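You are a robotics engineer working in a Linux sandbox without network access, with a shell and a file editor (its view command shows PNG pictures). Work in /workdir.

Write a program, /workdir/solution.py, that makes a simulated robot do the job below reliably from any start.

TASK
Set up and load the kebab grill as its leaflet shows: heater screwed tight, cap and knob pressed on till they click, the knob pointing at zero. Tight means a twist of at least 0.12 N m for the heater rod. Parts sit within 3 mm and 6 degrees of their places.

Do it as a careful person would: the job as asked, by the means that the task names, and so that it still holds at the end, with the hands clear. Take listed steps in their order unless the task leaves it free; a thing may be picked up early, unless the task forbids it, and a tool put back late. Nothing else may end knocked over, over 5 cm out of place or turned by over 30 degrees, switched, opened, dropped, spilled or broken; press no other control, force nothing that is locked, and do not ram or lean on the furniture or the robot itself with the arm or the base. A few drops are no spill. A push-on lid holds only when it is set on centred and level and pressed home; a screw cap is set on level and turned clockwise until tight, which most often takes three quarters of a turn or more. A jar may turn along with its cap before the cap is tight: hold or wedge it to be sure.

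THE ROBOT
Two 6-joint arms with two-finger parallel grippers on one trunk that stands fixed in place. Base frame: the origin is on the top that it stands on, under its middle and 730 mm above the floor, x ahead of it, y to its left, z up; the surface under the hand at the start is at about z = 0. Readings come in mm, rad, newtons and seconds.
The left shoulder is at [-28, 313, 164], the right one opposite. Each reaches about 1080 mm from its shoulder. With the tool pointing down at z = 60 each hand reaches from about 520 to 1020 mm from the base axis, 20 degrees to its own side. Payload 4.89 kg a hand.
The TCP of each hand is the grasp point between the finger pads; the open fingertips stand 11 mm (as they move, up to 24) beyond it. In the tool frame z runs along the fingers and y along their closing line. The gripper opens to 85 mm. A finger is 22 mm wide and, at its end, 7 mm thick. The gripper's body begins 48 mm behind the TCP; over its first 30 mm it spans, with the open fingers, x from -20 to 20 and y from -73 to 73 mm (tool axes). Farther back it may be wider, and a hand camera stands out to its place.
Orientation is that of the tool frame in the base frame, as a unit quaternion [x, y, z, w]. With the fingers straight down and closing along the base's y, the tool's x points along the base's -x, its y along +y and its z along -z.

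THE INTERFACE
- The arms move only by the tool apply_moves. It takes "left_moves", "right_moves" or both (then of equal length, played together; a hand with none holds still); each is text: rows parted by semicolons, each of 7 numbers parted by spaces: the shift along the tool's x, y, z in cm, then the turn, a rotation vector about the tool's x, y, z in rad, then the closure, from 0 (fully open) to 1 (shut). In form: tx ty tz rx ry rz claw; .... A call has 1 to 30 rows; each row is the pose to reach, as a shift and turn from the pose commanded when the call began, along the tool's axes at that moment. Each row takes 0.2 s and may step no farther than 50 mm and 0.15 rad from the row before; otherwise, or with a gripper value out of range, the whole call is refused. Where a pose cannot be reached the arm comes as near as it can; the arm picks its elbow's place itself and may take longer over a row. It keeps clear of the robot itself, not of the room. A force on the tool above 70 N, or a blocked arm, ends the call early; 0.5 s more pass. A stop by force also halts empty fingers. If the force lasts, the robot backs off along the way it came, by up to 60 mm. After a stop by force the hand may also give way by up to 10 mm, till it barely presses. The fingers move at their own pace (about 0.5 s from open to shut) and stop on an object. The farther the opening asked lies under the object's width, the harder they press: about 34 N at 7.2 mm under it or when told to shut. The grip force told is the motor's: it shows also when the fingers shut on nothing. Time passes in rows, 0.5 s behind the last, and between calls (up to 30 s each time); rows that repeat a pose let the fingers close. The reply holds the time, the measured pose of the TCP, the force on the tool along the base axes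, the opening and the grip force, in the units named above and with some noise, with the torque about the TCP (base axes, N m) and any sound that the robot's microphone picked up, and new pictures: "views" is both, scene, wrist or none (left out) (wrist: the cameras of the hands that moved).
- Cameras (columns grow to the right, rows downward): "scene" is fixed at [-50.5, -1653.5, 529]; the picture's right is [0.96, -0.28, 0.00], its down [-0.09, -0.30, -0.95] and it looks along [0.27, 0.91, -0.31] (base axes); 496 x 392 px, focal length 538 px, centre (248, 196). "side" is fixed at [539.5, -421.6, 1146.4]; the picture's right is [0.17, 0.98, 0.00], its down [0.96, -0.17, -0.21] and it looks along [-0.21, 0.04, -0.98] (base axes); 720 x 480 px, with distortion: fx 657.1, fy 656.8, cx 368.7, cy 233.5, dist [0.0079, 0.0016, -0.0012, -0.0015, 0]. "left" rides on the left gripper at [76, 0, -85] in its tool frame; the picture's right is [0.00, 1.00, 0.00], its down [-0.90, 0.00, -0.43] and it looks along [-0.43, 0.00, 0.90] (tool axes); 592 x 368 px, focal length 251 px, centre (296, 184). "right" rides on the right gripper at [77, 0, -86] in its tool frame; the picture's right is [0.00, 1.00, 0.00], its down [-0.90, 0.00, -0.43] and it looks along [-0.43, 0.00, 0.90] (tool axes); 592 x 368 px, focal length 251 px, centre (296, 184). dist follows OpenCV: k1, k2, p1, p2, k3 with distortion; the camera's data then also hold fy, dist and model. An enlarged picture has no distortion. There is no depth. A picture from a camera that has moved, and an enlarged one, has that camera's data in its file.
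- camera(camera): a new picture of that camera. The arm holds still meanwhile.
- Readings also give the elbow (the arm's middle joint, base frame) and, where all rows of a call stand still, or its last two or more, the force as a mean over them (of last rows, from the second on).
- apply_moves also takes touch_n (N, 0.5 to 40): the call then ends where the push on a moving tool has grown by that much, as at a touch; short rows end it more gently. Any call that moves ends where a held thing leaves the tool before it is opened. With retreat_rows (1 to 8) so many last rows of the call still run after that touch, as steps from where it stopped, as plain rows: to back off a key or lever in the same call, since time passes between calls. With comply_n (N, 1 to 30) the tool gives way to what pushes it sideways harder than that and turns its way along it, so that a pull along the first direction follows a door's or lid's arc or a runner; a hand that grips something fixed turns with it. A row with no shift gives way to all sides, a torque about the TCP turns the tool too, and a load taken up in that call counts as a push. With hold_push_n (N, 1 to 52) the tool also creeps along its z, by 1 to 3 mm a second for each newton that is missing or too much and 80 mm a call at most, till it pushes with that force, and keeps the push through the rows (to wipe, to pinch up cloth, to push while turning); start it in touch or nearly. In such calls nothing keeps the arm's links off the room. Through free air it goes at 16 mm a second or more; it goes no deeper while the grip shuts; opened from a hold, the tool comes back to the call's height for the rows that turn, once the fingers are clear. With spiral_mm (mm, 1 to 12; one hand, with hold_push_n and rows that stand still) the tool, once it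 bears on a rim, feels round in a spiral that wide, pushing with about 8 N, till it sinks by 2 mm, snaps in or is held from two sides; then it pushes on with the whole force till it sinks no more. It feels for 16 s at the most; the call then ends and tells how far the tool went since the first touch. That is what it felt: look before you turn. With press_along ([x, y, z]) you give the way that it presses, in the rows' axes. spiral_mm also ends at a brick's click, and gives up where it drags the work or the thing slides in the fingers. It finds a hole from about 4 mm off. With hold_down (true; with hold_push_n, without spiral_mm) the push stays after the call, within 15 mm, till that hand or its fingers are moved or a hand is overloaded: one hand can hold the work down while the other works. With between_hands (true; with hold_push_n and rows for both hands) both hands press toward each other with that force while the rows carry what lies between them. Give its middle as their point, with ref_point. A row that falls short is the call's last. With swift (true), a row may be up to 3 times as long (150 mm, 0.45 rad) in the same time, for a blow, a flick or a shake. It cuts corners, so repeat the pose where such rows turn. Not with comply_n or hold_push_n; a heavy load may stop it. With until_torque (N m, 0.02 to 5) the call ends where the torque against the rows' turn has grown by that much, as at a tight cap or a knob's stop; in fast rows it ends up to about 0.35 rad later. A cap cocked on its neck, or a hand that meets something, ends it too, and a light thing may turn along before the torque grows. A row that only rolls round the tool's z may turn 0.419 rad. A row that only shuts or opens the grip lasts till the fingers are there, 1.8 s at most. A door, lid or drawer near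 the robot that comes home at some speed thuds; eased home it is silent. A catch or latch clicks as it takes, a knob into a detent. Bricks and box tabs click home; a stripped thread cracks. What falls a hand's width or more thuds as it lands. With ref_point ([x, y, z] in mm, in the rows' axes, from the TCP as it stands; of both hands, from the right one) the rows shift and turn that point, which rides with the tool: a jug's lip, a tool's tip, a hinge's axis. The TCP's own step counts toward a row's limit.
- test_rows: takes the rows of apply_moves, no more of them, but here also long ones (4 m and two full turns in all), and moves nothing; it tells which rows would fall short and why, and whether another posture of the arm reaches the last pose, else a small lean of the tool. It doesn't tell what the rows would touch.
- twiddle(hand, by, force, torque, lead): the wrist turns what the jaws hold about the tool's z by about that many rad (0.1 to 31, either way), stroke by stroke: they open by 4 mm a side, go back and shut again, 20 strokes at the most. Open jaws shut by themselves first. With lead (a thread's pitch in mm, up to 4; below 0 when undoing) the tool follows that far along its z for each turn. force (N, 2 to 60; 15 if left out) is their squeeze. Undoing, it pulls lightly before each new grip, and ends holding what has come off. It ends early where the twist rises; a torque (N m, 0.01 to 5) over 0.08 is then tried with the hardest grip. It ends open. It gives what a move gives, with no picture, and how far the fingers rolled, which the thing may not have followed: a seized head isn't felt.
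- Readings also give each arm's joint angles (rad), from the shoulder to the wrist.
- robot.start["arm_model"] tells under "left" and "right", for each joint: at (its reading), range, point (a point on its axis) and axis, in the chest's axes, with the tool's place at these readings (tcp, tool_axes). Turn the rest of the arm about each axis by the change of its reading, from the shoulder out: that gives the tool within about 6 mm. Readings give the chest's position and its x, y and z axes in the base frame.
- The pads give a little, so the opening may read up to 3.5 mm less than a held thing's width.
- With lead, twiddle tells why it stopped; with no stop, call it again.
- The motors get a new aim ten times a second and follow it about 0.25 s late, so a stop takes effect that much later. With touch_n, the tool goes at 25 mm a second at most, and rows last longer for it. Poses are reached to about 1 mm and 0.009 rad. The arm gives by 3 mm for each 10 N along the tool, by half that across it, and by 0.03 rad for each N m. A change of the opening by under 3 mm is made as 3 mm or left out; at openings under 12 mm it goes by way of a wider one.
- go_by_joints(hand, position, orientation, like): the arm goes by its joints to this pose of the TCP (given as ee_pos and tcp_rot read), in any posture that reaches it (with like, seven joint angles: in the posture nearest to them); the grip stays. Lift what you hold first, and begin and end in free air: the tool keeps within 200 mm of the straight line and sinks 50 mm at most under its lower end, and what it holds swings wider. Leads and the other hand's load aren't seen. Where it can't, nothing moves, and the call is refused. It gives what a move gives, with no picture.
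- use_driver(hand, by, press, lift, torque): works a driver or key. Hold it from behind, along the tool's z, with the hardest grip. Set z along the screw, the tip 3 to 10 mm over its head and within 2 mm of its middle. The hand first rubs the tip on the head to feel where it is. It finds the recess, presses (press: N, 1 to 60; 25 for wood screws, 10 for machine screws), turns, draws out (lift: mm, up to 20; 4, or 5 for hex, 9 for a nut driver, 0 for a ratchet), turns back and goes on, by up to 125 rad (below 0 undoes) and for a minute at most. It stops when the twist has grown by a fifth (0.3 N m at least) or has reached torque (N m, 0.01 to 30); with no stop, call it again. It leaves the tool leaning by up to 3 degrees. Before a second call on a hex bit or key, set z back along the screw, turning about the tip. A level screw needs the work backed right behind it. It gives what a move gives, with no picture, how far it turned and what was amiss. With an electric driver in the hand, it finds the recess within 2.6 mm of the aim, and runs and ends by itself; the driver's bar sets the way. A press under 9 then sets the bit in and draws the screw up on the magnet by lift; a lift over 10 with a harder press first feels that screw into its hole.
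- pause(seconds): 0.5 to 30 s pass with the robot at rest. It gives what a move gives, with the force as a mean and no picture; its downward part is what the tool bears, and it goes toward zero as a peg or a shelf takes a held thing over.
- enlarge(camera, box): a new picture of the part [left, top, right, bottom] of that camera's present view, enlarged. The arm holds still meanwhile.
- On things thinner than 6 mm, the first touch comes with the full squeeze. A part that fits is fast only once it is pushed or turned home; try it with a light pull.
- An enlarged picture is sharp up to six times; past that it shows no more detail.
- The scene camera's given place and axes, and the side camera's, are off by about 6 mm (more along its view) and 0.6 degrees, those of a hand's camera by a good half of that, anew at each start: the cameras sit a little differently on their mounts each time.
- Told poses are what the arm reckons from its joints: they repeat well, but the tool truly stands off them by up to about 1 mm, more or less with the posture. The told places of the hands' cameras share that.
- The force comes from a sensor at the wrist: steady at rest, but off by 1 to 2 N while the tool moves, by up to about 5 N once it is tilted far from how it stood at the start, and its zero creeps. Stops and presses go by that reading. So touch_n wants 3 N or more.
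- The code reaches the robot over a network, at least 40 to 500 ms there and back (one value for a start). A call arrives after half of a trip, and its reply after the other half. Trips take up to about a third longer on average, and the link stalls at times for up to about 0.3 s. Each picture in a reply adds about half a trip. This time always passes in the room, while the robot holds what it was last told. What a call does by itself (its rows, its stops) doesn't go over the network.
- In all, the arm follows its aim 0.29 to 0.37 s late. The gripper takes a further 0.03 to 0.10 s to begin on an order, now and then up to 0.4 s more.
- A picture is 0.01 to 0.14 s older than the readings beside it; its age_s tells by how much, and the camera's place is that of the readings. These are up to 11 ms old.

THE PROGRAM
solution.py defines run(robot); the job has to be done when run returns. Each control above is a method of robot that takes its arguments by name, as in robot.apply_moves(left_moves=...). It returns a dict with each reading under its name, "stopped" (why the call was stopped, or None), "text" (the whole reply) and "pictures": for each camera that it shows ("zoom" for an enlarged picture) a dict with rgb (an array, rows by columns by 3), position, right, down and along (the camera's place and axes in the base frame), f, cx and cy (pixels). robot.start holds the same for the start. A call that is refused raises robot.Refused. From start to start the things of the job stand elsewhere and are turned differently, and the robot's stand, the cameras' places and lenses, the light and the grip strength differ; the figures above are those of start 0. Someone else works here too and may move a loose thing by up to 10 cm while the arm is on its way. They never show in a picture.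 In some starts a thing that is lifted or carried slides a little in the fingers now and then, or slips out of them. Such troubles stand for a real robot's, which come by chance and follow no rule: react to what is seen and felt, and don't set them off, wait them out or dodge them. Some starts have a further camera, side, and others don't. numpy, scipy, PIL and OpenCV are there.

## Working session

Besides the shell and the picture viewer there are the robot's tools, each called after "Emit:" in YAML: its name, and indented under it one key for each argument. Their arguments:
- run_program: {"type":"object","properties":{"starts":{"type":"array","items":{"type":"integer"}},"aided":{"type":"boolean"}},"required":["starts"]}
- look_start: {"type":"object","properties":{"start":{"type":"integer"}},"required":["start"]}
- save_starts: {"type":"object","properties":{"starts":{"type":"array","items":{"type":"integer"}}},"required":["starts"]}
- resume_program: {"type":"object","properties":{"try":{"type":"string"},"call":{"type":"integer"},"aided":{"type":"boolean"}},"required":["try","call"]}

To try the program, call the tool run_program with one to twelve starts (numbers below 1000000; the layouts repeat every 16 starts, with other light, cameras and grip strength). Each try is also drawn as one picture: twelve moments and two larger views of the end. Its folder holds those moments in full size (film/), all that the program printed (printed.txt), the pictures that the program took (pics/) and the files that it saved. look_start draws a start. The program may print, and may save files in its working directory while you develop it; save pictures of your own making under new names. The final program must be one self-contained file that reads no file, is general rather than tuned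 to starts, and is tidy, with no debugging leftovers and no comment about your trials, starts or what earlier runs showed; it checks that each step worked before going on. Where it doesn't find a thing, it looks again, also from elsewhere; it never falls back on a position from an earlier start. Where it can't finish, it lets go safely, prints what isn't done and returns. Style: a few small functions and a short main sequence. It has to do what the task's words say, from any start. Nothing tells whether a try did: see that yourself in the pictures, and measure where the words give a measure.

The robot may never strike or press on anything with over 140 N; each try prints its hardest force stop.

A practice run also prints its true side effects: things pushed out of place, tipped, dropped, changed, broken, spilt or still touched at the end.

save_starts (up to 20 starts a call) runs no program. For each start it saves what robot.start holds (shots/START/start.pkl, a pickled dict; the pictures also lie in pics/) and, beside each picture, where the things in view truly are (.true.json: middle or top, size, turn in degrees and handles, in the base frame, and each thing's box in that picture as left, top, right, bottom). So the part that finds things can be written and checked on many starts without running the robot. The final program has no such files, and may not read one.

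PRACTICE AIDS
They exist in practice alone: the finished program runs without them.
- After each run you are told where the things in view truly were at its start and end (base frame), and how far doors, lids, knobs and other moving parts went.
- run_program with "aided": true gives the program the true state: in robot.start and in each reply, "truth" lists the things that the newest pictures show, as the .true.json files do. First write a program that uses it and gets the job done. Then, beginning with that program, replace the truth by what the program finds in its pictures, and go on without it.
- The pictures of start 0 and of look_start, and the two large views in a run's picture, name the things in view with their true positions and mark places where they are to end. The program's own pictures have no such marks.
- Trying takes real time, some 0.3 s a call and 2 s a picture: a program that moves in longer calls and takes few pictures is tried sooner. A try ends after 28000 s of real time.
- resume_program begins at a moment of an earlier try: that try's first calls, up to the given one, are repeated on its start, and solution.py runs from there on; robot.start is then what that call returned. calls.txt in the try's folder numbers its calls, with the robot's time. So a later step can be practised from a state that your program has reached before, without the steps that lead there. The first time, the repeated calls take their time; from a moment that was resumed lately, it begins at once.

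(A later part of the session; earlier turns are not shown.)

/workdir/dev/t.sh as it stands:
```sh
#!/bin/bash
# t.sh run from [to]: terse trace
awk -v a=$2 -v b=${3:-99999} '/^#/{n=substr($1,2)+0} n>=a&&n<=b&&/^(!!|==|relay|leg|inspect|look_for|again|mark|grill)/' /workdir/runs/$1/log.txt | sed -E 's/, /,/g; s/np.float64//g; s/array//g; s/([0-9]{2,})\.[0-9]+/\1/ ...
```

```bash
cd /workdir; cat src/55_survey.py src/60_plan.py
```

```text
# ---------------------------------------------------------------- taking stock

def best_grill(views, spots, attitudes, others=(), kind=GRILL):
    rough = [Part(kind, part.T) for view in views for part in search(GRILL, attitudes, spots, [view], 2, 8)]
    fits = [refine(part, views, 12, 0.08, others, (1, 1, 0, 0, 0, 1), rounds=5) for part in rough]
    return max(fits, key=lambda fit: fit.score)


def find_grill(world):
    """Raises both hands and finds the grill in what they see, from other places if need be."""
    for arm in world.arms:
        arm.glide(shift(100 * Z) @ arm.T, 30)
        arm.grip(0)
        arm.strength = arm.read('gripper_force')
        note('strength', arm.strength)
        arm.grip(85)
    for more in (0, 0.4, -0.4):
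        for arm in world.arms:
            arm.travel(np.array([arm.q[0] + more, 0.05, 0.9, 0.95, np.pi / 2, arm.q[0] + more]))
        views = [arm.photo() for arm in world.arms]
        spots = grid(np.arange(200, 560, 8), np.arange(-800, 400, 8), [0])
        world.grill = best_grill(views, spots, [np.eye(4)])
        if world.grill.score > 0.14:
            world.grill.placed = True
            world.parts = [world.grill]
            world.fence_in()
            return
    raise Trouble('the grill was not found')


def check_grill(world, turns=(0,)):
    """Looks whether the grill has been moved, or turned by one of these angles."""
    T = world.grill.T
    views = world.look(at(T) + PLATE * Z, 380, [520], base=0)
    spots = at(T) + grid(*[np.arange(-112, 113, 8)] * 2, [0])
    kind = READY_GRILL if sum(cup.placed for cup in world.all(CUP)) == len(PEGS) else GRILL
    fit = best_grill(views, spots, pose(T[:3, :3]) @ turn(Z, turns), world.besides(world.grill), kind)
    note('grill', fit.score, at(fit.T) - at(T), np.degrees(rotvec(inv(T) @ fit.T))[2])
    if fit.score > 0.25 and norm(at(fit.T) - at(T)) + 100 * norm(rotvec(inv(T) @ fit.T)) > 3:
        world.move_grill(fit.T)


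def calibrate(world, arm):
    """Finds how an arm's camera sits on its mount, from views of the grill from all round."""
    views, middle = [], at(world.grill.T) + PLATE * Z
    for k in range(5):
        wanted = turn(Z, 2.5 * k) @ turn(Y, rad(20)) @ turn(Z, -1.25 * k) @ DOWN
        views += world.look(middle, 230 + 110 * (k % 2), [390], [arm], 0,
                            lambda sights: 12 * norm(rotvec(inv(wanted) @ sights), axis=1))
    arm.mount = mount_error(views, world.grill)
    return views


def usual_box(world, kind):
    """Where a kind is likely to lie: the skewers right of the grill, the other parts left of it."""
    y = world.grill.middle[1]
    return [(0, y - 600), (640, y + 200)] if kind is SKEWER else [(-40, y + 40), (690, y + 620)]


def survey(world):
    """Maps the table, calibrates both cameras and takes stock of the parts."""
    find_grill(world)
    pairs, y = [], world.grill.middle[1]
    for offset in (390, 130, -130, -390):
        arm = world.left if offset > 0 and y < -300 else world.right
        if arm is world.right:
            world.left.rest()
        middle = np.array([330, y + offset, 0])
        views = world.look(middle, 560, [None, 780], [arm], 70, lambda s: 12 * (1 + s[:, 2, 2]) + 8 * (1 - abs(s[:, 0, 0])))
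        pairs += [(*views[::2], middle), (*views[1::2], middle)]
    views = [view for pair in pairs for view in pair[:2]]
    world.scan(pairs)
    world.take_stock(list(STOCK)[:-1], views, usual_box(world, CUP))
    close = calibrate(world, world.right) + calibrate(world, world.left)
    for view in views + close:
        view.T = view.told @ getattr(world, view.side).mount
    world.grill.T = refine(world.grill, close, 10, 0.05, free=(1, 1, 0, 0, 0, 1), rounds=6).T
    world.parts = [world.grill]
    world.scan(pairs)
    for kind in STOCK:
        world.take_stock([kind], views, usual_box(world, kind))
    return views


# ---------------------------------------------------------------- planning a part's way

@dataclass
class Hold:
    """A family of grips across a part's axis; in each list the best comes first."""
    width: float                # between the pads
    levels: tuple               # how far along the part the pads reach
    tilts: tuple                # of the tool against the part, in degrees; above 0 the camera is low
    beyond: tuple = (11.5,)     # how far the pads reach past the part's axis
    play: tuple = (16,)         # how much wider than the part the hand opens
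    cost: float = 0

    def styles(self):
        """Rows of level, tilt, beyond, play, width and cost."""
        choices = self.levels, rad(self.tilts), self.beyond, self.play
        costs = self.cost + grid(*(np.arange(len(values)) for values in choices)) @ (0.2, 0.4, 0.5, 1)
        return np.c_[grid(*choices), np.full(len(costs), self.width), costs]


@dataclass
class Handling:
    """How a kind is seated; the first hold is the one for that, the others only serve to move it."""
    seats: np.ndarray           # in the grill's frame
    mouth: float                # how far above its seat the part meets the grill
    force: float                # of the grip
    holds: list


ACROSS, BACKWARDS = (90, -90, 65, -65), (115, -115, 135, -135)
HANDLING = {
    HEATER: Handling(shift([PLATE * Z]), 12, 50, [
        Hold(25.6, (116,), (0, 20, -20, 45, -45)), Hold(25.6, (112,), ACROSS, (9, 6)), Hold(20.4, (65, 40), ACROSS, (9, 6))]),
    TUBE: Handling(shift([PLATE * Z]), 146, 35, [
        Hold(46.4, (106,), (0, 20, -20, 45, -45, 55), (13,)), Hold(46.4, (57, 85, 25), ACROSS + BACKWARDS, (12, 7), (16, 8))]),
    CAP: Handling(shift([CAP_LEVEL * Z]), 12, 50, [
        Hold(22.2, (8,), (0, 15, -15, 30, -30)), Hold(22.2, (8,), (45, -45, 65, -65), (9,))]),
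    CUP: Handling(shift(PEGS + PLATE * Z), 26, 28, [
        Hold(52, (8,), (12, 20, 0, 30, -20, -35), play=(14, 8)), Hold(52, (4,), (45, -45, 60, -60), (9,), (14, 8)),
        Hold(52, (13.5,), (135, -135), (9,), (14, 8))]),
    SKEWER: Handling(shift(PEGS + PLATE * Z), 26, 22, [
        Hold(16, (145,), (40, 34), (12, 9.5), (14, 7)), Hold(16, (145, 155), ACROSS, (11, 8), (14, 7)),
        Hold(28.8, (75, 60, 90, 45, 102), ACROSS + BACKWARDS[:2], (11, 7, 4), (12, 6), 1)]),
    KNOB: Handling(shift([31.5 * Z - SHAFT_OUT * X]), 11, 50, [
        Hold(28, (4,), (0, 15, -15, 30, -30, 45, -45, 60, -60), (10.5,), (16, 8)),
        Hold(28, (-2,), ACROSS, (10, 6, 3), (16, 8)), Hold(28, (14,), (135, -135), (10,), (16, 8))])}
RISE, CUP_DROP, DETOUR, PATIENCE = 75, 11, 100, 12
SPINS = turn(Z, circle(24))


@dataclass
class Leg:
    """One carry: the arm, the tool's pose in the part's frame, the openings on and around it, and the part's goal."""
    cost: float
    arm: Arm
    grip: np.ndarray
    width: float
    opening: float
    goal: np.ndarray


@dataclass
class Grips:
    """Some ways to hold a part, as poses of the tool in the part's frame; each may be spun around the part."""
    poses: np.ndarray
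    widths: np.ndarray
    openings: np.ndarray
    costs: np.ndarray

    def some(self, numbers):
        return Grips(*(values[numbers] for values in vars(self).values()))

    def tools(self, T):
        """The tool's poses for a part at T, by grip and spin."""
        return T @ SPINS @ self.poses[:, None]

    def rate_for(self, world, arm, T, top):
        """The costs at a part at T, for a hand that comes down from `top` above it; infinite where it cannot."""
        tools, rises = self.tools(T), np.r_[0, 12, np.linspace(30, top, int(top / 35) + 1)]
        reach = shift(np.outer(fingertip(self.widths) - fingertip(self.openings), Z))
        q = joints_for(arm.side, shift(np.outer(rises, Z))[:, None, None] @ tools @ reach[:, None])
        low, high = arm.yaw_range(arm.yaw_towards(world.grill.middle), world.solids())
        usable = (np.abs(np.diff(q, axis=0)).max((0, 3)) < 0.5) & (low < q[0, ..., 0]) & (q[0, ..., 0] < high)
        usable &= (tools[..., 2, 2] < 0.1) & (np.abs(tools[..., 2, 1]) < 0.55)
        strain = (((q[0] - LIMITS.mean(1)) / np.ptp(LIMITS, axis=1) * 2) ** 4).sum(-1)
        costs = np.where(usable, 2 * strain + self.costs[:, None], np.inf)
        for tool in arm.failed:
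            costs += 8 * (norm(tools - tool, axis=-2)[..., 1:] < (0.4, 0.3, 15)).all(-1)
        distance = world.obstacles(arm) if usable.any() else None
        for level, opening in product(q, np.unique(self.openings)):
            chosen = np.isfinite(costs) & (self.openings == opening)[:, None]
            if chosen.any():
                gaps, radii = arm.gaps(level[chosen], distance, opening)
                crowding = np.exp(-np.maximum(gaps, 0) / (2 + 0.25 * radii)) @ np.sqrt(radii) / 12
                costs[chosen] += np.where(gaps.min(1) > 0.3, crowding, np.inf)
        return costs

    def rate(self, world, T, top=RISE):
        """The costs by arm, grip and spin."""
        return np.stack([self.rate_for(world, arm, T, top) for arm in world.arms])

    def leg(self, world, start, end, goal, keyed=False):
        """The cheapest carry, from the costs at its two ends; a keyed part may not spin at its goal."""
        totals = start + (end if keyed else end.min(-1, keepdims=True))
        arm, k, spin = np.unravel_index(totals.argmin(), totals.shape)
        goal = goal if keyed else goal @ SPINS[end[arm, k].argmin()] @ inv(SPINS[spin])
        return Leg(totals.min(), world.arms[arm], SPINS[spin] @ self.poses[k], self.widths[k], self.openings[k], goal)

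    def on_the_spot(self, world, T):
        """The best grip on a part that is to stay where it is."""
        costs = self.rate(world, T)
        return self.leg(world, costs, costs, T, True)


def grips_of(holds):
    level, tilt, beyond, play, widths, costs = np.vstack([hold.styles() for hold in holds]).T
    sin, cos = np.sin(tilt), np.cos(tilt)
    tips = np.c_[np.sign(tilt) * (beyond - 11 * np.abs(cos)), 0 * tilt, level + 11 * np.abs(sin) * np.sign(cos)]
    poses = shift(tips) @ DOWN @ turn(Y, -tilt) @ shift(np.outer(-fingertip(widths), Z))
    return Grips(poses, widths, widths + play, costs)


def hover_height(kind):
    return HANDLING[kind].mouth + 22


def seat_costs(world, kind, seat):
    """The grips with which a kind is seated, and their costs at a seat; those with a blocked view cost more."""
    grips, T = grips_of(HANDLING[kind].holds[:1]), world.grill.T @ seat
    costs = grips.rate(world, shift(CUP_DROP * Z * (kind is CUP)) @ T, max(hover_height(kind), RISE))
    if kind is SKEWER:
        eyes = at(shift(hover_height(kind) * Z) @ grips.tools(T) @ CAMERA)
        lines = np.array([np.linspace(eyes, at(T) + z * Z, 12)[:-3] for z in (60, 100, 140)])
        placed = np.vstack([part.solids() for part in world.parts if part.placed])
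        costs += 12 * (cylinder_distance(lines, placed) < 8).any(1).mean(0)
    return grips, costs


def presses(kind):
    """The ways to press on a part's top with the shut fingertips."""
    return grips_of([Hold(0, (kind.length + 6,), (0, 15, -15, 30, -30), (20,), (0,))])


@contextmanager
def loaded(world, T, last):
    """Lets the world hold nothing but the grill, at T, with all parts up to those of a kind on their seats."""
    real, kinds = (world.grill, world.parts), list(HANDLING)[:list(HANDLING).index(last) + 1]
    world.grill = Part(GRILL, T)
    world.parts = [world.grill] + [Part(kind, T @ seat) for kind in kinds for seat in HANDLING[kind].seats]
    yield
    world.grill, world.parts = real


def knob_cost(world, T):
    """What it would cost to seat the knob and to press it, with the grill at T and all else in place."""
    seat = HANDLING[KNOB].seats[0]
    with loaded(world, T, SKEWER):
        return max(seat_costs(world, KNOB, seat)[1].min(), presses(KNOB).rate(world, T @ seat).min())


def can_wait(world, part):
    """Whether a part will still be easy to get at when the others of its kind are on the grill."""
    with loaded(world, world.grill.T, part.kind):
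        return grips_of(HANDLING[part.kind].holds).rate(world, part.T).min() < 8


def stand_cost(world, step, angle):
    """The cost of the knob after a step and a turn of the grill, with that of the move and of what it would graze."""
    way = shift(np.outer([0.5, 1], step)) @ world.grill.T @ turn(Z, [angle / 2, angle])
    rim = np.vstack([(p.x, p.y, 7) + p.outer * ring(32) for p in GRILL.pieces if p.low == 0])
    points, others = apply(way, rim), np.vstack([MAST] + [part.solids() for part in world.besides(world.grill)])
    gaps = np.minimum(cylinder_distance(points, others), world.room.distance(points))
    return knob_cost(world, way[1]) + np.maximum(8 - gaps, 0).sum() / 10 + norm(step) / 40 + 2 * abs(angle)


def free_places(world, part):
    """Poses in which a part could be put down on level ground, well clear of all else, the handiest first."""
    kind, middle = part.kind, world.grill.middle
    stands = kind is not SKEWER and (part.upright or kind is not HEATER)
    attitudes = list(SPINS[::2 if kind in (KNOB, TUBE) else 24]) if stands else []
    attitudes += list(lying(kind, 12)) if kind is SKEWER or not part.upright else []
    spots = grid(np.arange(130, 560, 30), middle[1] + np.arange(-480, 540, 30), [0])
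    poses = (shift(spots)[:, None] @ np.array(attitudes)).reshape(-1, 4, 4)
    spheres = Part(kind, np.eye(4)).spheres()
    centres, radius = apply(poses, spheres[:, :3]), spheres[0, 3]
    rim = (centres[:, :, None] + (radius + 8) * ring(4)).reshape(len(poses), -1, 3)
    heights = np.maximum(np.maximum(world.floor.height(rim), world.room.height(rim)), 0)
    others = np.vstack([MAST, FEET] + [other.solids() for other in world.besides(part)])
    level = np.flatnonzero((np.ptp(heights, axis=1) < 1) & (heights[:, 0] <= world.BOARD))
    level = level[[cylinder_distance(centres[k], others).min() > radius + 20 for k in level]]
    poses = shift(np.outer(heights[level, 0], Z)) @ poses[level]
    way = sum(norm(at(poses @ kind.middle) - end, axis=1) for end in (part.middle, middle))
    return poses[np.argsort(way + 600 * ~world.scanned(rim[level]).all(1) + 400 * rng.random(len(way)))]


def relay_leg(world, part, seat):
    """The cheapest carry to a free place, if possible one from where the part can be taken to its seat."""
    seating, end = seat_costs(world, part.kind, seat)
    moving = grips_of(HANDLING[part.kind].holds)
    start = moving.rate(world, part.T)
    best = np.argsort(start.min((0, 2)))[:16]
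    moving, start, legs, keyed = moving.some(best), start[:, best], [], part.kind is KNOB
    for place in free_places(world, part)[:200] if np.isfinite(start).any() else ():
        second = seating.leg(world, seating.rate(world, place), end, place, keyed).cost
        if second < np.inf or sum(leg.cost >= DETOUR for leg in legs) < 25:
            first = moving.leg(world, start, moving.rate(world, place), place, keyed and place[2, 2] > 0.5)
            unseen = not world.scanned(Part(part.kind, place).outline()).all()
            first.cost += min(second, DETOUR * (2 - place[2, 2])) + 3 * unseen
            legs += [first] if first.cost < np.inf else []
        if sum(leg.cost < DETOUR for leg in legs) >= 10:
            break
    if not legs:
        world.doubt_ground(part)
        raise Trouble(f'no way to move the {part.kind.name}')
    return min(legs, key=lambda leg: leg.cost)


def way_down(world, arm):
    """The carry that takes a held part to a free place, as it is held now."""
    grips = Grips(inv(arm.grasp)[None], np.array([arm.width]), np.array([arm.width + 10]), np.zeros(1))
    for place in [*free_places(world, arm.held)[:200], arm.held.T]:
        costs = grips.rate_for(world, arm, place, RISE)[0]
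        if costs.min() < 20:
            break
    return Leg(costs.min(), arm, grips.poses[0], arm.width, grips.openings[0], place @ SPINS[costs.argmin()])


def sidestep(world, part):
    """A small level step that takes a part away from what stands close beside it, if anything does."""
    steps, spheres = np.vstack([np.zeros(3), 3 * ring(8)]), part.spheres()
    others = np.vstack([MAST, FEET] + [other.solids() for other in world.besides(part)])
    gaps = cylinder_distance(spheres[:, :3] + steps[:, None] + 10 * Z, others) - spheres[:, 3]
    return steps[np.argmax(np.minimum(gaps.min(1), 4) - norm(steps, axis=1) / 3)]


def burden(world, part):
    """How much of the other loose parts lies on top of a part."""
    solids = part.solids()
    points = np.linspace(solids[:, :3], solids[:, 3:6], 4)[None] + np.outer([12, 24, 36], Z)[:, None, None]
    others = np.vstack([MAST] + [other.solids() for other in world.besides(part) if not other.placed])
    return (cylinder_distance(points, others) < 0.5 * solids[:, 6] + 1).any(0).sum()
```

```bash
cd /workdir; cat src/70_hand.py
```

```text
# ---------------------------------------------------------------- handling a part

def at_rest(fit, views, others, levels):
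    """A fit made anew for a part that stands or lies flat at one of these heights, unless the views speak against it."""
    kind, up = fit.kind, round(fit.T[2, 2])
    axis = up * Z if up else unit(axis_of(fit.T) * (1, 1, 0))
    bottom = fit.middle[2] - (kind.length / 2 if up else kind.radius)
    middle = fit.middle + min(np.subtract(levels, bottom), key=abs) * Z
    level = Part(kind, pointing(axis, middle) @ inv(kind.middle))
    level = refine(level, views, 3, 0.02, others, (1, 1, 0, 0, 0, not up), shift(middle), 3)
    nearly = axis @ axis_of(fit.T) > np.cos(rad(7 if up else 3.5))
    note('  rest', fit.score, level.score, bottom, axis_of(fit.T))
    if min(levels) - 8 < bottom < max(levels) + 4 and (nearly or level.score > 0.9 * fit.score):
        return Part(kind, level.T, 1.1 * max(fit.score, level.score))
    return Part(kind, pointing(axis_of(fit.T), at(fit.T)), fit.score)


def fit_closely(world, part, views):
    """A part's pose from close views; a small one is tried in all its attitudes."""
    kind, others, guesses = part.kind, world.besides(part), [part.T]
    if kind.length < 30:
        guesses += [shift(part.middle - at(T @ kind.middle)) @ T for group in attitudes_of(kind) for T in group]
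    swing = 0.06 if kind in (HEATER, TUBE) else 0.2
    levels = [PLATE] if norm((part.middle - world.grill.middle)[:2]) < GRILL.radius else [0, world.BOARD]
    fits = [at_rest(refine(Part(kind, T), views, 9, swing, others, rounds=6), views, others, levels) for T in guesses]
    sunk = cylinder_distance(np.array([fit.middle for fit in fits]), world.grill.solids()[:2]) < 0
    over = np.array([fit.T[2, 2] < -0.5 and kind is not KNOB for fit in fits])
    return fits[np.argmax([fit.score for fit in fits] * np.select([sunk, over], [0.1, 0.7], 1))]


def from_aside(turns):
    """A wish to look straight down at first, and from another side with every turn after that."""
    wanted = axis_of(turn(Z, 2.4 * turns) @ turn(Y, 0.35 * (turns > 0)) @ DOWN)
    return lambda sights: 20 * (1 - axis_of(sights) @ wanted)


def inspect(world, part):
    """Measures a loose part and the ground around it from close by; a part that is not there is struck off."""
    kind = part.kind
    middle = at(part.T @ shift(0.65 * kind.length * Z))
    views = world.look(middle, 250, [330 if kind.length > 100 else 220], wish=from_aside(part.tries - 1))
    fit = fit_closely(world, part, views)
    note('inspect', kind.name, at(fit.T), axis_of(fit.T), fit.score, 'moved', norm(fit.middle - part.middle))
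    if fit.score < STOCK[kind][1]:
        world.lose(part)
        world.mirages.append(part)
        raise Trouble(f'a {kind.name} is not where it was seen')
    part.T, part.score = fit.T, fit.score
    world.scan_closely(*views, middle)
    if kind is KNOB:
        find_mark(world, part, views)


def find_mark(world, knob, views):
    """Turns the knob's frame so that its z comes out of the marked end and its x runs along the mark."""
    over = knob.T @ shift(KNOB.length * Z) @ DOWN
    for T in sorted([knob.T, over], key=lambda T: -T[2, 2]):
        if abs(T[2, 2]) < 0.8:
            wanted = unit(axis_of(T) + Z)
            views = world.look(knob.middle, 220, [150], base=0, wish=lambda sights: 30 * (1 + axis_of(sights) @ wanted))
        angle = mark_angle(T, views)
        if angle is not None or T[2, 2] < -0.8 and (T is knob.T or knob.tries > 2):
            knob.T = T @ turn(Z, angle or 0)
            return
    raise Trouble("the knob's mark does not show")


def hover_over(part, leg):
    """Takes the hand, opened for a grip, above a part."""
    if leg.cost == np.inf:
        raise Trouble(f'the {part.kind.name} is out of reach')
    leg.arm.other.rest()
    leg.arm.grip(leg.opening)
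    leg.arm.travel(joints_for(leg.arm.side, shift(RISE * Z) @ part.T @ leg.grip))


def reach_for(world, part, leg):
    """Checks from above that the part is still there, and takes the open hand down around it."""
    arm, name = leg.arm, part.kind.name
    with arm.trying(part.T @ leg.grip):
        hover_over(part, leg)
        view = arm.photo(part.outline(), 110)
        seen = refine(part, [view], 4, 0.03, world.besides(part), (1, 1, 0, 0, 0, not part.upright), shift(part.middle))
        note('check', name, seen.score, seen.middle - part.middle)
        if seen.score < 0.7 * STOCK.get(part.kind, (1, 0.25))[1] or norm(seen.middle - part.middle) > 5:
            raise Trouble(f'the {name} has been moved')
        part.T = seen.T
        if not arm.glide(shift(20 * Z) @ part.T @ leg.grip, 5, touch_n=6)['stopped']:
            arm.glide(part.T @ leg.grip, 2, touch_n=4)
        if norm(at(arm.T) - at(part.T @ leg.grip)) > 4:
            raise Trouble(f'the fingers met something beside the {name}')


def lift(arm, offsets):
    """Takes the held part up through these offsets, and says whether it came freely; if not, sets it back."""
    start = arm.T
    stopped = arm.move(shift(offsets) @ start, touch_n=10)['stopped']
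    caught = (stopped or arm.read('ft_force')[2] < -10) and in_hand(arm)
    if caught:
        arm.glide(start)
    return not caught


def pick_up(world, part, leg):
    arm, step = leg.arm, sidestep(world, part)
    reach_for(world, part, leg)
    arm.close_on(leg.width, HANDLING[part.kind].force)
    grasp, start = inv(arm.T) @ part.T, arm.T
    arm.held, arm.grasp = part, pointing(axis_of(grasp) * (1, 0, 1), at(grasp) * (1, 0, 1), grasp[:3, 0])
    world.clicked = False
    check_grip(arm)
    if not lift(arm, step + np.outer([3, 7, 12], Z)):
        let_go(arm, leg.opening)
        raise Trouble(f'the {part.kind.name} is caught')
    check_grip(arm)
    arm.glide(shift(RISE * Z) @ start, 15)
    check_grip(arm)


def in_hand(arm):
    return -4.5 < arm.read('opening') - arm.width < 3 and arm.read('gripper_force') > 4


def check_grip(arm):
    if not in_hand(arm):
        raise Trouble(f'the {arm.held.kind.name} is not in the hand')


def let_go(arm, opening, rise=RISE):
    """Opens the hand and takes it up; gives the part that it held."""
    part = arm.held
    if part:
        part.T, arm.held = arm.holding().T, None
    arm.grip(opening)
    arm.glide(shift(rise * Z) @ arm.T, 12)
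    return part


def put_down(leg):
    """Takes the held part to the leg's goal and sets it down there."""
    arm, tool = leg.arm, leg.goal @ leg.grip
    with arm.trying(tool):
        arm.travel(joints_for(arm.side, shift(RISE * Z) @ tool))
    check_grip(arm)
    if not arm.glide(shift(18 * Z) @ tool, 5, touch_n=5)['stopped']:
        arm.glide(shift(-1 * Z) @ tool, 1.5, touch_n=3)
    check_grip(arm)
    let_go(arm, leg.opening)


def fit_in_hand(arm, view, others):
    """The held part's pose: much as it was gripped, unless the view clearly says that it has slid between the pads."""
    held, pads = arm.holding(), arm.T @ shift((fingertip(arm.width) - 11) * Z)
    firm = (1, 0.6, 0.1, 0.2, 1 if held.kind is SKEWER else 0.3, 0.1)
    fits = [refine(held, [view], 1.5, 0.02, others, firm, pads, 3, 0.2)]
    for pivot in (0, -0.17, 0.17, -0.35, 0.35):
        slid = Part(held.kind, pads @ turn(Y, pivot) @ inv(pads) @ held.T)
        fits.append(refine(slid, [view], 4, 0.08, others, (1, 0.3, 1, 0.1, 1, 0.1), pads, 5, 0.2))
    slides = inv(pads) @ np.array([fit.T for fit in fits]) @ inv(held.T) @ pads
    likely = np.exp(-(norm(at(slides), axis=1) / 16) ** 2 - dot(rotvec(slides), rotvec(slides))) * ([1.3] + [1] * 5)
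    note('  hand', *[x for j in (0, 1 + np.argmax((likely * [f.score for f in fits])[1:])) for x in (fits[j].score, at(slides[j]), np.degrees(rotvec(slides[j])), '*' * int(j == np.argmax(likely * [f.score for f in fits])))])
    return fits[np.argmax(likely * [fit.score for fit in fits])]


def sight_seat(world, arm, seat):
    """Measures the held part and the grill in one view; gives the part's pose now and at its seat."""
    kind = arm.held.kind
    check_grip(arm)
    pegs = apply(world.grill.T, PEGS + PEG_TOP * Z)
    pegs = pegs[np.argsort(norm(pegs - at(world.grill.T @ seat) + 60 * arm.T[:3, 0], axis=1))[:2]]
    view = arm.photo(np.vstack([arm.holding().outline(), at(world.grill.T @ seat), pegs]), 150)
    others = [part for part in world.parts if part is not arm.held and part is not world.grill]
    held = fit_in_hand(arm, view, others)
    grill = Part(READY_GRILL if kind is SKEWER else GRILL, world.grill.T)
    grill = refine(grill, [view], 4, 0.01, others + [held], (1, 1, 0, 0, 0, 1), grill.T)
    note('line_up', kind.name, 'grill', grill.score, at(grill.T) - at(world.grill.T))
    if min(held.score, grill.score) < 0.1:
        raise Trouble(f'the {kind.name} or its seat does not show')
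    if kind is KNOB:
        held.T = held.T @ turn(Z, mark_angle(held.T, [view]) or 0)
    arm.grasp = inv(arm.T) @ held.T
    world.move_grill(grill.T)
    goal = world.grill.T @ seat
    return held.T, goal if kind is KNOB else pointing(Z, at(goal), held.T[:3, 0])


def line_up(world, arm, seat, height):
    """Brings the held part to a height right above its seat; gives the tool's pose at the seat."""
    for _ in range(4):
        now, goal = sight_seat(world, arm, seat)
        tool = goal @ inv(arm.grasp)
        q = joints_for(arm.side, shift(np.outer([height, CUP_DROP * (arm.held.kind is CUP)], Z)) @ tool)
        if arm.clearance(q, world.obstacles(arm), arm.width).min() < -4:
            raise Trouble(f'the {arm.held.kind.name} has slid too far in the hand')
        steady(arm, shift(height * Z) @ tool)
        if norm((at(now) - at(goal))[:2]) < 3 and norm(rotvec(goal @ inv(now))) < 0.04:
            return tool
    raise Trouble(f'the {arm.held.kind.name} could not be lined up')


def steady(arm, tool):
    """Takes the tool to a pose, and corrects what it still lacks, as it counts at the held part's lower end."""
    for _ in range(3):
        if arm.glide(tool, 6, touch_n=8)['stopped']:
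            raise Trouble(f'the {arm.held.kind.name} met something')
        if norm(at((arm.T - tool) @ arm.grasp)[:2]) < 0.4:
            break


def height_over(arm, tool):
    return (at(arm.T) - at(tool))[2]


def lower(arm, tool, depth=0.0, force=5):
    """Lowers the tool gently towards a pose, or a depth beyond it; gives how far above it the tool has stopped."""
    gap = height_over(arm, tool)
    while gap + depth > 0.5:
        gap = max(gap - 55, -depth)
        if arm.glide(shift(gap * Z) @ tool, 2, touch_n=force)['stopped']:
            break
    note('gap', height_over(arm, tool))
    return height_over(arm, tool)


def press(arm, force, rows=2, **options):
    """Pushes straight down with a force."""
    return arm.play(np.zeros((rows, 6)), hold_push_n=force, press_along=(-arm.T[2, :3]).tolist(), **options)
```

```bash
cd /workdir; cat src/80_steps.py
```

```text
# ---------------------------------------------------------------- seating and fastening

def expect_depth(arm, tool, most):
    note('depth', at(arm.T) - at(tool))
    check_grip(arm)
    if height_over(arm, tool) > most:
        raise Trouble(f'the {arm.held.kind.name} does not go down')


def seat_heater(world, arm, seat):
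    """Sets the heater on its thread; a hand that holds it from above also makes sure that the thread catches."""
    tool = line_up(world, arm, seat, 19)
    lower(arm, tool, -8)
    press(arm, 8)
    if axis_of(arm.T)[2] < -0.995:
        arm.play(np.outer(np.linspace(0.2, 1, 5), np.eye(6)[5]) * min(1.6, 2.8 - abs(arm.q[5])), hold_push_n=6)
        here = arm.T
        arm.glide(shift(5 * Z) @ here, 1, touch_n=6)
        note('pull', height_over(arm, here))
        if height_over(arm, here) > 3:
            raise Trouble("the heater's thread has not caught")
        arm.glide(here)
    check_grip(arm)


def seat_tube(world, arm, seat):
    """Lowers the tube over the heater and then over the socket."""
    lower(arm, line_up(world, arm, seat, 160), -19)
    tool = line_up(world, arm, seat, 19)
    if lower(arm, tool, 2) > 4:
        press(arm, 10, spiral_mm=4)
    expect_depth(arm, tool, 3)


def seat_on_pin(world, arm, seat):
    """Sets the cap or the knob loosely on its pin."""
    tool = line_up(world, arm, seat, HANDLING[arm.held.kind].mouth + 7)
    if lower(arm, tool, 2) > 4:
        press(arm, 9, spiral_mm=4)
    expect_depth(arm, tool, 4.5)


def seat_cup(world, arm, seat):
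    """Lowers a cup over its peg until the fingers are just above the other cups."""
    tool = line_up(world, arm, seat, HANDLING[CUP].mouth + 6)
    if lower(arm, tool, -CUP_DROP, 3) > CUP_DROP + 4:
        press(arm, 8, spiral_mm=4)
    expect_depth(arm, tool, CUP_DROP + 4)


def seat_skewer(world, arm, seat):
    """Lowers a skewer's point into its peg."""
    tool = line_up(world, arm, seat, HANDLING[SKEWER].mouth + 7)
    lower(arm, tool, 12, 3)
    expect_depth(arm, tool, 10)


def screw_tight(world, heater, seat):
    """Turns the heater from above until the twist has risen to more than is asked."""
    heater.T = world.grill.T @ seat @ shift((heater.T[2, 3] - PLATE) * Z)
    leg = grips_of(HANDLING[HEATER].holds[:1]).some([0]).on_the_spot(world, heater.T)
    reach_for(world, heater, leg)
    for _ in range(4):
        text = world.call('twiddle', hand=leg.arm.side, by=20, force=25, torque=TIGHT, lead=2.4)['text']
        leg.arm.closure = 1 - leg.arm.read('opening') / 85
        if 'rose to the torque' in text:
            let_go(leg.arm, leg.opening, 60)
            return leg.arm
    raise Trouble('the heater does not come tight')


def press_home(world, part, seat):
    """Presses the cap or the knob on with the shut fingertips, harder and harder until it clicks."""
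    part.T = world.grill.T @ seat
    leg = presses(part.kind).on_the_spot(world, part.T)
    arm, tool = leg.arm, part.T @ leg.grip
    with arm.trying(tool):
        hover_over(part, leg)
        arm.glide(shift(12 * Z) @ tool, 5, touch_n=6)
        if -9 < lower(arm, tool, 10) < 0:
            for force in (15, 25, 35, 45, 52):
                if not world.clicked:
                    press(arm, force, 8)
        let_go(arm, 0, 60)
        if not world.clicked:
            raise Trouble(f'the {part.kind.name} does not click')
    part.clicked_on = True
    arm.grip(44)


def set_knob(world, knob, seat):
    """Presses the knob on, and turns it until its mark points at zero."""
    if not knob.clicked_on:
        press_home(world, knob, seat)
    grips = grips_of(HANDLING[KNOB].holds[:1])
    for attempt in range(10):
        goal = world.grill.T @ seat
        angle = mark_angle(goal, world.look(knob.middle, 200, [130], base=0, wish=from_aside(attempt)))
        note('mark', angle and np.degrees(angle))
        if angle is not None and abs(angle) < rad(2):
            return
        if angle is not None:
            knob.T, strokes = goal @ turn(Z, angle), turn(Z, np.linspace(0, -np.clip(angle, -0.5, 0.5), 9)[1:])
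            leg = grips.leg(world, grips.rate(world, knob.T), grips.rate(world, knob.T @ strokes[-1]), goal, True)
            reach_for(world, knob, leg)
            leg.arm.close_on(leg.width, 25)
            leg.arm.move(knob.T @ strokes @ inv(knob.T) @ leg.arm.T, until_torque=0.4)
            let_go(leg.arm, leg.opening)
    raise Trouble('the knob does not point at zero')


TIGHT = 0.2
SEATING = {HEATER: seat_heater, TUBE: seat_tube, CAP: seat_on_pin,
           CUP: seat_cup, SKEWER: seat_skewer, KNOB: seat_on_pin}
FASTENING = {HEATER: screw_tight, CAP: press_home, KNOB: set_knob}


def sits(world, part, seat, above=6):
    """Whether a part is where it can only be if it is on its seat."""
    local = inv(world.grill.T @ seat) @ part.T
    return norm(at(local)[:2]) < 6 and -6 < local[2, 3] < above and local[2, 2] > np.cos(rad(7))


def shows_seated(world, part, seat, views):
    goal = Part(part.kind, world.grill.T @ seat)
    fit = refine(goal, views, 6, 0.06, world.besides(part), (0.1, 0.1, part.kind is not SKEWER, 1, 1, 0), goal.T, 5)
    note('confirm', part.kind.name, fit.score, at(fit.T) - at(goal.T), np.degrees(rotvec(inv(goal.T) @ fit.T)))
    return fit.score > 0.6 * STOCK[part.kind][1] and sits(world, fit, seat)


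def finish(world, part, seat, arm=None):
    """Fastens a part that is on its seat; unless it has clicked, looks at it from the arm's place or from farther off."""
    if part.kind in FASTENING:
        arm = FASTENING[part.kind](world, part, seat)
    part.T = world.grill.T @ seat
    if not (part.clicked_on or arm and shows_seated(world, part, seat, [arm.photo(part.outline(), 120)])):
        outward = unit(unit(at(part.T) - at(world.grill.T) - PLATE * Z) + Z)
        views = world.look(part.middle, 250, [300], wish=lambda sights: 20 * (1 + axis_of(sights) @ outward))
        if not shows_seated(world, part, seat, views):
            raise Trouble(f'the {part.kind.name} does not sit right')
    part.placed = True


def install(world, part, leg, seat):
    """Carries a part to its seat, seats it and lets go."""
    arm, hover = leg.arm, hover_height(part.kind)
    pick_up(world, part, leg)
    with arm.trying(leg.goal @ leg.grip):
        arm.travel(joints_for(arm.side, shift(hover * Z) @ leg.goal @ leg.grip))
        for attempt in range(3):
            try:
                SEATING[part.kind](world, arm, seat)
                break
            except Trouble as trouble:
                note('again:', trouble)
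                check_grip(arm)
                rise = max(0, hover - height_over(arm, leg.goal @ inv(arm.grasp)))
                if not lift(arm, np.linspace(0, rise * Z, 8)[1:]):
                    break
                if attempt == 2:
                    raise
    let_go(arm, leg.opening, 60)
    finish(world, part, seat, arm)


def set_aside(world, part, seat):
    """Moves a part to a free place; ground that is known only from afar is looked at first."""
    for _ in range(4):
        leg = relay_leg(world, part, seat)
        there = Part(part.kind, leg.goal)
        note('relay', leg.cost, leg.arm.side, axis_of(leg.grip), at(leg.goal), axis_of(leg.goal))
        if world.scanned(there.outline()).all():
            pick_up(world, part, leg)
            return put_down(leg)
        world.scan_closely(*world.look(there.middle, 250, [380]), there.middle)
    raise Trouble(f'no free place for the {part.kind.name}')


# ---------------------------------------------------------------- working through the leaflet

def peg_leg(world, peg, way):
    """The best grip on one of the grill's pegs that closes along a way, both in the grill's frame."""
    grips, T = grips_of([Hold(15, (PLATE + 6,), (0, 15, -15, 30, -30), (11,))] * 2), world.grill.T
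    grips.poses = pointing(Z, peg, np.cross(way, Z)) @ turn(Z, np.repeat(circle(2), 5)) @ grips.poses
    costs = np.where(np.arange(len(SPINS)) > 0, np.inf, grips.rate(world, T))
    return grips.leg(world, costs, costs, T @ shift(way), True)


def drag_grill(world, goal):
    """Takes the bare grill by the peg that has the longest way to go, and drags that one to its place."""
    grill, move = world.grill, inv(world.grill.T) @ goal
    legs = [peg_leg(world, peg, way) for peg, way in zip(PEGS, apply(move, PEGS) - PEGS)]
    leg = min(legs, key=lambda leg: leg.cost - norm(at(leg.goal) - at(grill.T)))
    reach_for(world, grill, leg)
    leg.arm.close_on(leg.width, 20)
    leg.arm.glide(leg.goal @ leg.grip, 2, touch_n=25)
    let_go(leg.arm, leg.opening)
    check_grill(world, np.linspace(0, rotvec(move)[2], 5))


def make_room(world):
    """Turns and shifts the grill a little, if it stands so that no hand could get at the knob once it is loaded."""
    T = world.grill.T
    note('knob cost', knob_cost(world, T))
    if knob_cost(world, T) < 6.5:
        return
    moves = product([0 * Z, *20 * ring(8)], rad([0, 12, -12, 19, -19, 24, -24]))
    step, angle = min(moves, key=lambda move: stand_cost(world, *move))
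    goal = shift(step) @ T @ turn(Z, angle)
    note('stand', step, np.degrees(angle), knob_cost(world, goal), stand_cost(world, step, angle))
    for _ in range(7):
        try:
            if norm(apply(world.grill.T - goal, PEGS), axis=1).max() > 5:
                drag_grill(world, goal)
        except Trouble as trouble:
            note('!!', world.robot.n, trouble)
            empty_hands(world)
            check_grill(world, np.linspace(0, rotvec(inv(world.grill.T) @ goal)[2], 5))
    note('== stand', at(world.grill.T) - at(T), np.degrees(rotvec(inv(T) @ world.grill.T)), knob_cost(world, world.grill.T), world)


def open_seats(world, kind):
    """The seats of a kind that are still empty, those far from the shoulders and the waiting parts first."""
    taken = [at(part.T) for part in world.all(kind) if part.placed]
    seats = [s for s in HANDLING[kind].seats if all(norm(at(world.grill.T @ s) - place) > 20 for place in taken)]
    shoulders = [arm.base for arm in world.arms]
    waiting = [part.middle for part in world.loose(kind)] or [world.grill.middle]

    def remoteness(seat):
        return np.dot([norm(at(world.grill.T @ seat) - places, axis=1).min() for places in (shoulders, waiting)], (3, 1))
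    return sorted(seats, key=remoteness, reverse=True)


def on_the_grill(world):
    """The loose parts that reach over the grill's plate."""
    room = cylinder(at(world.grill.T) + PLATE * Z, at(world.grill.T) + 250 * Z, 106)[None]
    return [part for part in world.parts if not part.placed and cylinder_distance(part.spheres()[:, :3], room).min() < 0]


def look_for(world, kind, hints, most):
    """Searches the table for a missing part, in so many places at most, beginning near the hints."""
    places = grid(np.arange(60, 600, 170), world.grill.middle[1] + np.arange(-660, 700, 220), [0])
    places = sorted([*(np.multiply(hints, (1, 1, 0))), *places], key=lambda p: norm((p - hints)[:, :2], axis=1).min())
    count = len(world.all(kind))
    for middle in places[:most] if count < STOCK[kind][0] else ():
        with suppress(Trouble):
            views = world.look(middle, 380, [600], wish=from_aside(world.searches))
            world.take_stock([kind], views, middle[:2] + [[-190], [190]])
        note('look_for', kind.name, middle, [(at(p.T).round(), axis_of(p.T).round(2), p.score) for p in world.all(kind)[count:]])
        if len(world.all(kind)) > count:
            return
    world.searches += 1


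def next_part(world, kind):
    """The loose part to be moved next: one that is in the way, else one of the kind that lies free and cannot wait."""
    while world.lost:
        part = world.lost.pop()
        look_for(world, part.kind, [part.middle], 5)
    if len(world.loose(kind)) < 4:
        middle = np.r_[np.mean(usual_box(world, kind), 0), 0]
        feet = [arm.base + 110 * unit(middle - arm.base) for arm in world.arms]
        look_for(world, kind, [middle] + feet, 7 if world.loose(kind) else 30)
    choice = on_the_grill(world) or world.loose(kind)
    if not choice:
        raise Trouble(f'a {kind.name} was not found')
    urgent = [part for part in choice if not can_wait(world, part)]

    def rank(part):
        delay = min(burden(world, part), 3) or -2 * (part in urgent)
        return part.tries + delay, min(norm(part.middle - other.middle) for other in urgent or [world.grill])
    return min(choice, key=rank)


def advance(world, kind):
    """Does the next thing towards filling a seat of a kind."""
    part = next_part(world, kind)
    seats = open_seats(world, part.kind)
    if part.clicked_on:
        return finish(world, part, seats[0])
    part.tries += 1
    if part.tries > 2:
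        middle = part.middle if part.tries % 2 else world.grill.middle
        with suppress(Trouble):
            world.see_through(*world.look(middle, 520, [760], wish=from_aside(part.tries)), middle)
    for _ in range(3):
        inspect(world, part)
        for seat in seats if part.kind is kind else ():
            if sits(world, part, seat, 15 if kind is HEATER else 6) and (kind not in FASTENING or part.tries % 2 == 0):
                return finish(world, part, seat)
        seat = next((s for s in seats if seat_costs(world, part.kind, s)[1].min() < np.inf), seats[0])
        grips, end = seat_costs(world, part.kind, seat)
        if part.kind is kind and end.min() == np.inf and not on_the_grill(world):
            raise Trouble(f"the {kind.name}'s seat is out of reach")
        leg = grips.leg(world, grips.rate(world, part.T), end, world.grill.T @ seat, kind is KNOB)
        note('leg', leg.cost, leg.arm.side, axis_of(leg.grip), leg.opening)
        if part.kind is kind and leg.cost < np.inf:
            return install(world, part, leg, seat)
        set_aside(world, part, seat)
        if part.kind is not kind or on_the_grill(world):
            break


def empty_hands(world):
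    """Puts down what is still held, strikes off what has slipped out, and takes the hands up."""
    for arm in world.arms:
        if arm.held and in_hand(arm):
            put_down(way_down(world, arm))
        elif arm.held:
            world.lose(let_go(arm, max(arm.read('opening'), arm.width) + 8))
        elif at(arm.T)[2] < 250:
            arm.glide(shift(RISE * Z) @ arm.T, 12)


def fill(world, kind):
    """Fills all seats of a kind; after a trouble it tidies up and goes on, unless many moves have filled none."""
    idle, trouble = 0, None
    while open_seats(world, kind):
        left = len(open_seats(world, kind))
        try:
            if trouble:
                empty_hands(world)
                check_grill(world)
            trouble = None
            advance(world, kind)
        except Trouble as error:
            trouble = error
            note('!!', world.robot.n, trouble)
        idle = idle + 1 if len(open_seats(world, kind)) == left else 0
        note('==', kind.name, len(open_seats(world, kind)), world)
        if idle > PATIENCE:
            raise trouble or Trouble(f'no {kind.name} gets to its seat')


def stand_clear(world):
    """Lets go of whatever is held, at the worst by lowering it until it touches, and takes both arms out of the way."""
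    with suppress(Trouble):
        empty_hands(world)
    for arm in world.arms:
        with suppress(Trouble):
            if arm.held:
                lower(arm, arm.T, at(arm.T)[2])
                let_go(arm, arm.width + 10)
            arm.rest()


def run(robot):
    world = World(robot)
    try:
        survey(world)
        note('== stock', [len(world.all(kind)) for kind in STOCK], world)
        make_room(world)
        for kind in HANDLING:
            fill(world, kind)
    except Trouble as trouble:
        print(f'Stopped: {trouble}.')
    stand_clear(world)
    missing = {kind.name: STOCK[kind][0] - len(world.all(kind)) + len(world.loose(kind)) for kind in HANDLING}
    missing = ', '.join(f'{count} x {name}' for name, count in missing.items() if count)
    print(f'Not in place: {missing}.' if missing else 'The grill is set up and loaded.')
```

```bash
cd /workdir; W=4000 dev/t.sh 046_start38 0; echo; W=2500 dev/t.sh 046_start43 100 300; ls runs/046_start38 | head -50
```

```text
== stock [1,1,1,8,1,8] 88 344;i sk [214,-319,15] [0.6,0.6,0.2] 0.4;INF;relay 10 left [-1,0,0] [264,-43,14] [-0.5,0.8,0];relay 10 left [-1,0,0] [567,138,14] [-0.8,-0.5,0];relay 13 right [-0.8,-0.2,-0.4] [520,-564,14] [0,1,0];relay 14 right [-0.8,-0.2,-0.4] [594,-523,14] [-0.5,0.8,0];!! 119 no free place for the sk;== heater 1 119 427;grill 0.4 [-1.1,-0.2,0] 0;i sk [214,-319,13] [0.6,0.6,0.3] 0.3;INF;relay 10 left [-0.8,0.2,-0.4] [564,231,14] [-0.5,-0.8,0];relay 7.6 left [-0.8,0.2,-0.4] [564,231,14] [-0.5,-0.8,0];== heater 1 155 499;i heater [414,212,10] [0,0,1] 0.5;leg 0.8 right [0,0,-1] 41;== heater 0 204 697;i tube [262,393,23] [-0.2,0.9,0] 0;!! 214 a tube is not where it was seen;== tube 1 214 713;grill 0.3 [-0.8,-0.4,0] -0.5;look_for tube [252,456,0] [(([260.,400., 29.]),([ 0.9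, 0.1,-0.1]),(0.1))];i tube [260,403,20] [0.9,0.1,-0.1] 0.1;!! 239 a tube is not where it was seen;== tube 1 239 757;grill 0.4 [-0.5,-0.1,0] -0.4;look_for tube [326,409,0] [];look_for tube [400,513,0] [];look_for tube [400,293,0] [(([542., 57., 11.]),([0, 0.2, 0.9]),(0.1))];i tube [546,58,0] [0,0,1] 0.1;!! 270 a tube is not where it was seen;== tube 1 270 808;grill 0.3 [-0.5,0.1,0] -0.5;look_for tube [540,76,0] [(([553.,-65., 44.]),([0, 1.  , 0]),(0.1))];i tube [555,-48,43] [0,0.9,0] 0.1;!! 287 a tube is not where it was seen;== tube 1 287 834;grill 0.3 [-0.8,0.3,0] -0.4;look_for tube [551,2.4,0] [(([ 558.,-118.,  47.]),([ 0, 0.9,-0.1]),(0.1))];i tube [555,-117,33] [0,1,0] 0.1;!! 303 a tube is not where it was seen;== tube 1 303 857;grill 0.4 [-0.9,0.1,0] -0.3;look_for tube [559,-50,0] [];look_for tube [570,-146,0] [(([ 656.,-420.,  36.]),([0, 1.  , 0]),(0.1))];i tube [652,-415,42] [0,1,0] 0;!! 329 a tube is not where it was seen;== tube 1 329 902;grill 0.4 [0.2,0,0] -0.1;look_for tube [652,-352,0] [];look_for tube [570,-366,0] [];look_for tube [570,-146,0] [(([ 544.,-329.,  40.]),([ 0.2, 0.9,0]),(0.1))];i tube [544,-329,23] [0.2,0.9,0] 0.1;!! 357 a tube is not where it was seen;== tube 1 357 946;grill 0.4 [0.2,-0.1,0] -0.2;look_for tube [559,-262,0] [(([ 565.,-329.,  45.]),([0, 1.  ,0]),(0.1))];i tube [559,-326,33] [0,1,0] 0.2;INF;!! 373 no way to move the tube;== tube 1 373 971;


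== heater 0 135 534;i tube [247,524,0] [0,0,1] 0;!! 145 a tube is not where it was seen;== tube 1 145 551;grill 0.4 [0.6,-0.8,0] -0.8;look_for tube [244,529,0] [(([267.,434., 37.]),([ 0.9, 0.3,-0.1 ]),(0.1))];i tube [272,433,32] [0.9,0.3,-0.1] 0.1;!! 170 a tube is not where it was seen;== tube 1 170 589;grill 0.4 [0.6,-0.6,0] -0.7;look_for tube [331,454,0] [];look_for tube [400,355,0] [(([414.,438., 33.]),([-0.9, 0.3 ,0]),(0.1))];i tube [408,440,28] [-0.9,0.2,-0.1] 0;!! 195 a tube is not where it was seen;== tube 1 195 635;grill 0.3 [0.3,-0.9,0] -0.7;look_for tube [349,458,0] [];look_for tube [400,355,0] [];look_for tube [400,575,0] [];look_for tube [230,355,0] [];look_for tube [230,575,0] [];look_for tube [325,245,0] [(([543., 96., 24.]),([-0.2, 0, 0.9]),(0.1))];i tube [555,88,27] [-0.2,0,0.9] 0;!! 245 a tube is not where it was seen;== tube 1 245 732;grill 0.3 [-0.4,-0.2,0] -0.3;look_for tube [523,100,0] [];look_for tube [570,135,0] [];look_for tube [400,135,0] [(([313., 98., 10.]),([ 0,0, 1.  ]),(0.1))];i tube [313,96,10] [0,0,1] 0.4;leg 1.4 right [0,0,-1] 62;

calls.txt
ck_119.pkl
ck_155.pkl
ck_204.pkl
ck_214.pkl
ck_239.pkl
ck_270.pkl
ck_287.pkl
ck_303.pkl
ck_329.pkl
ck_357.pkl
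ck_373.pkl
ck_88.pkl
film
film.png
log.txt
pics
printed.txt
solution.py
```

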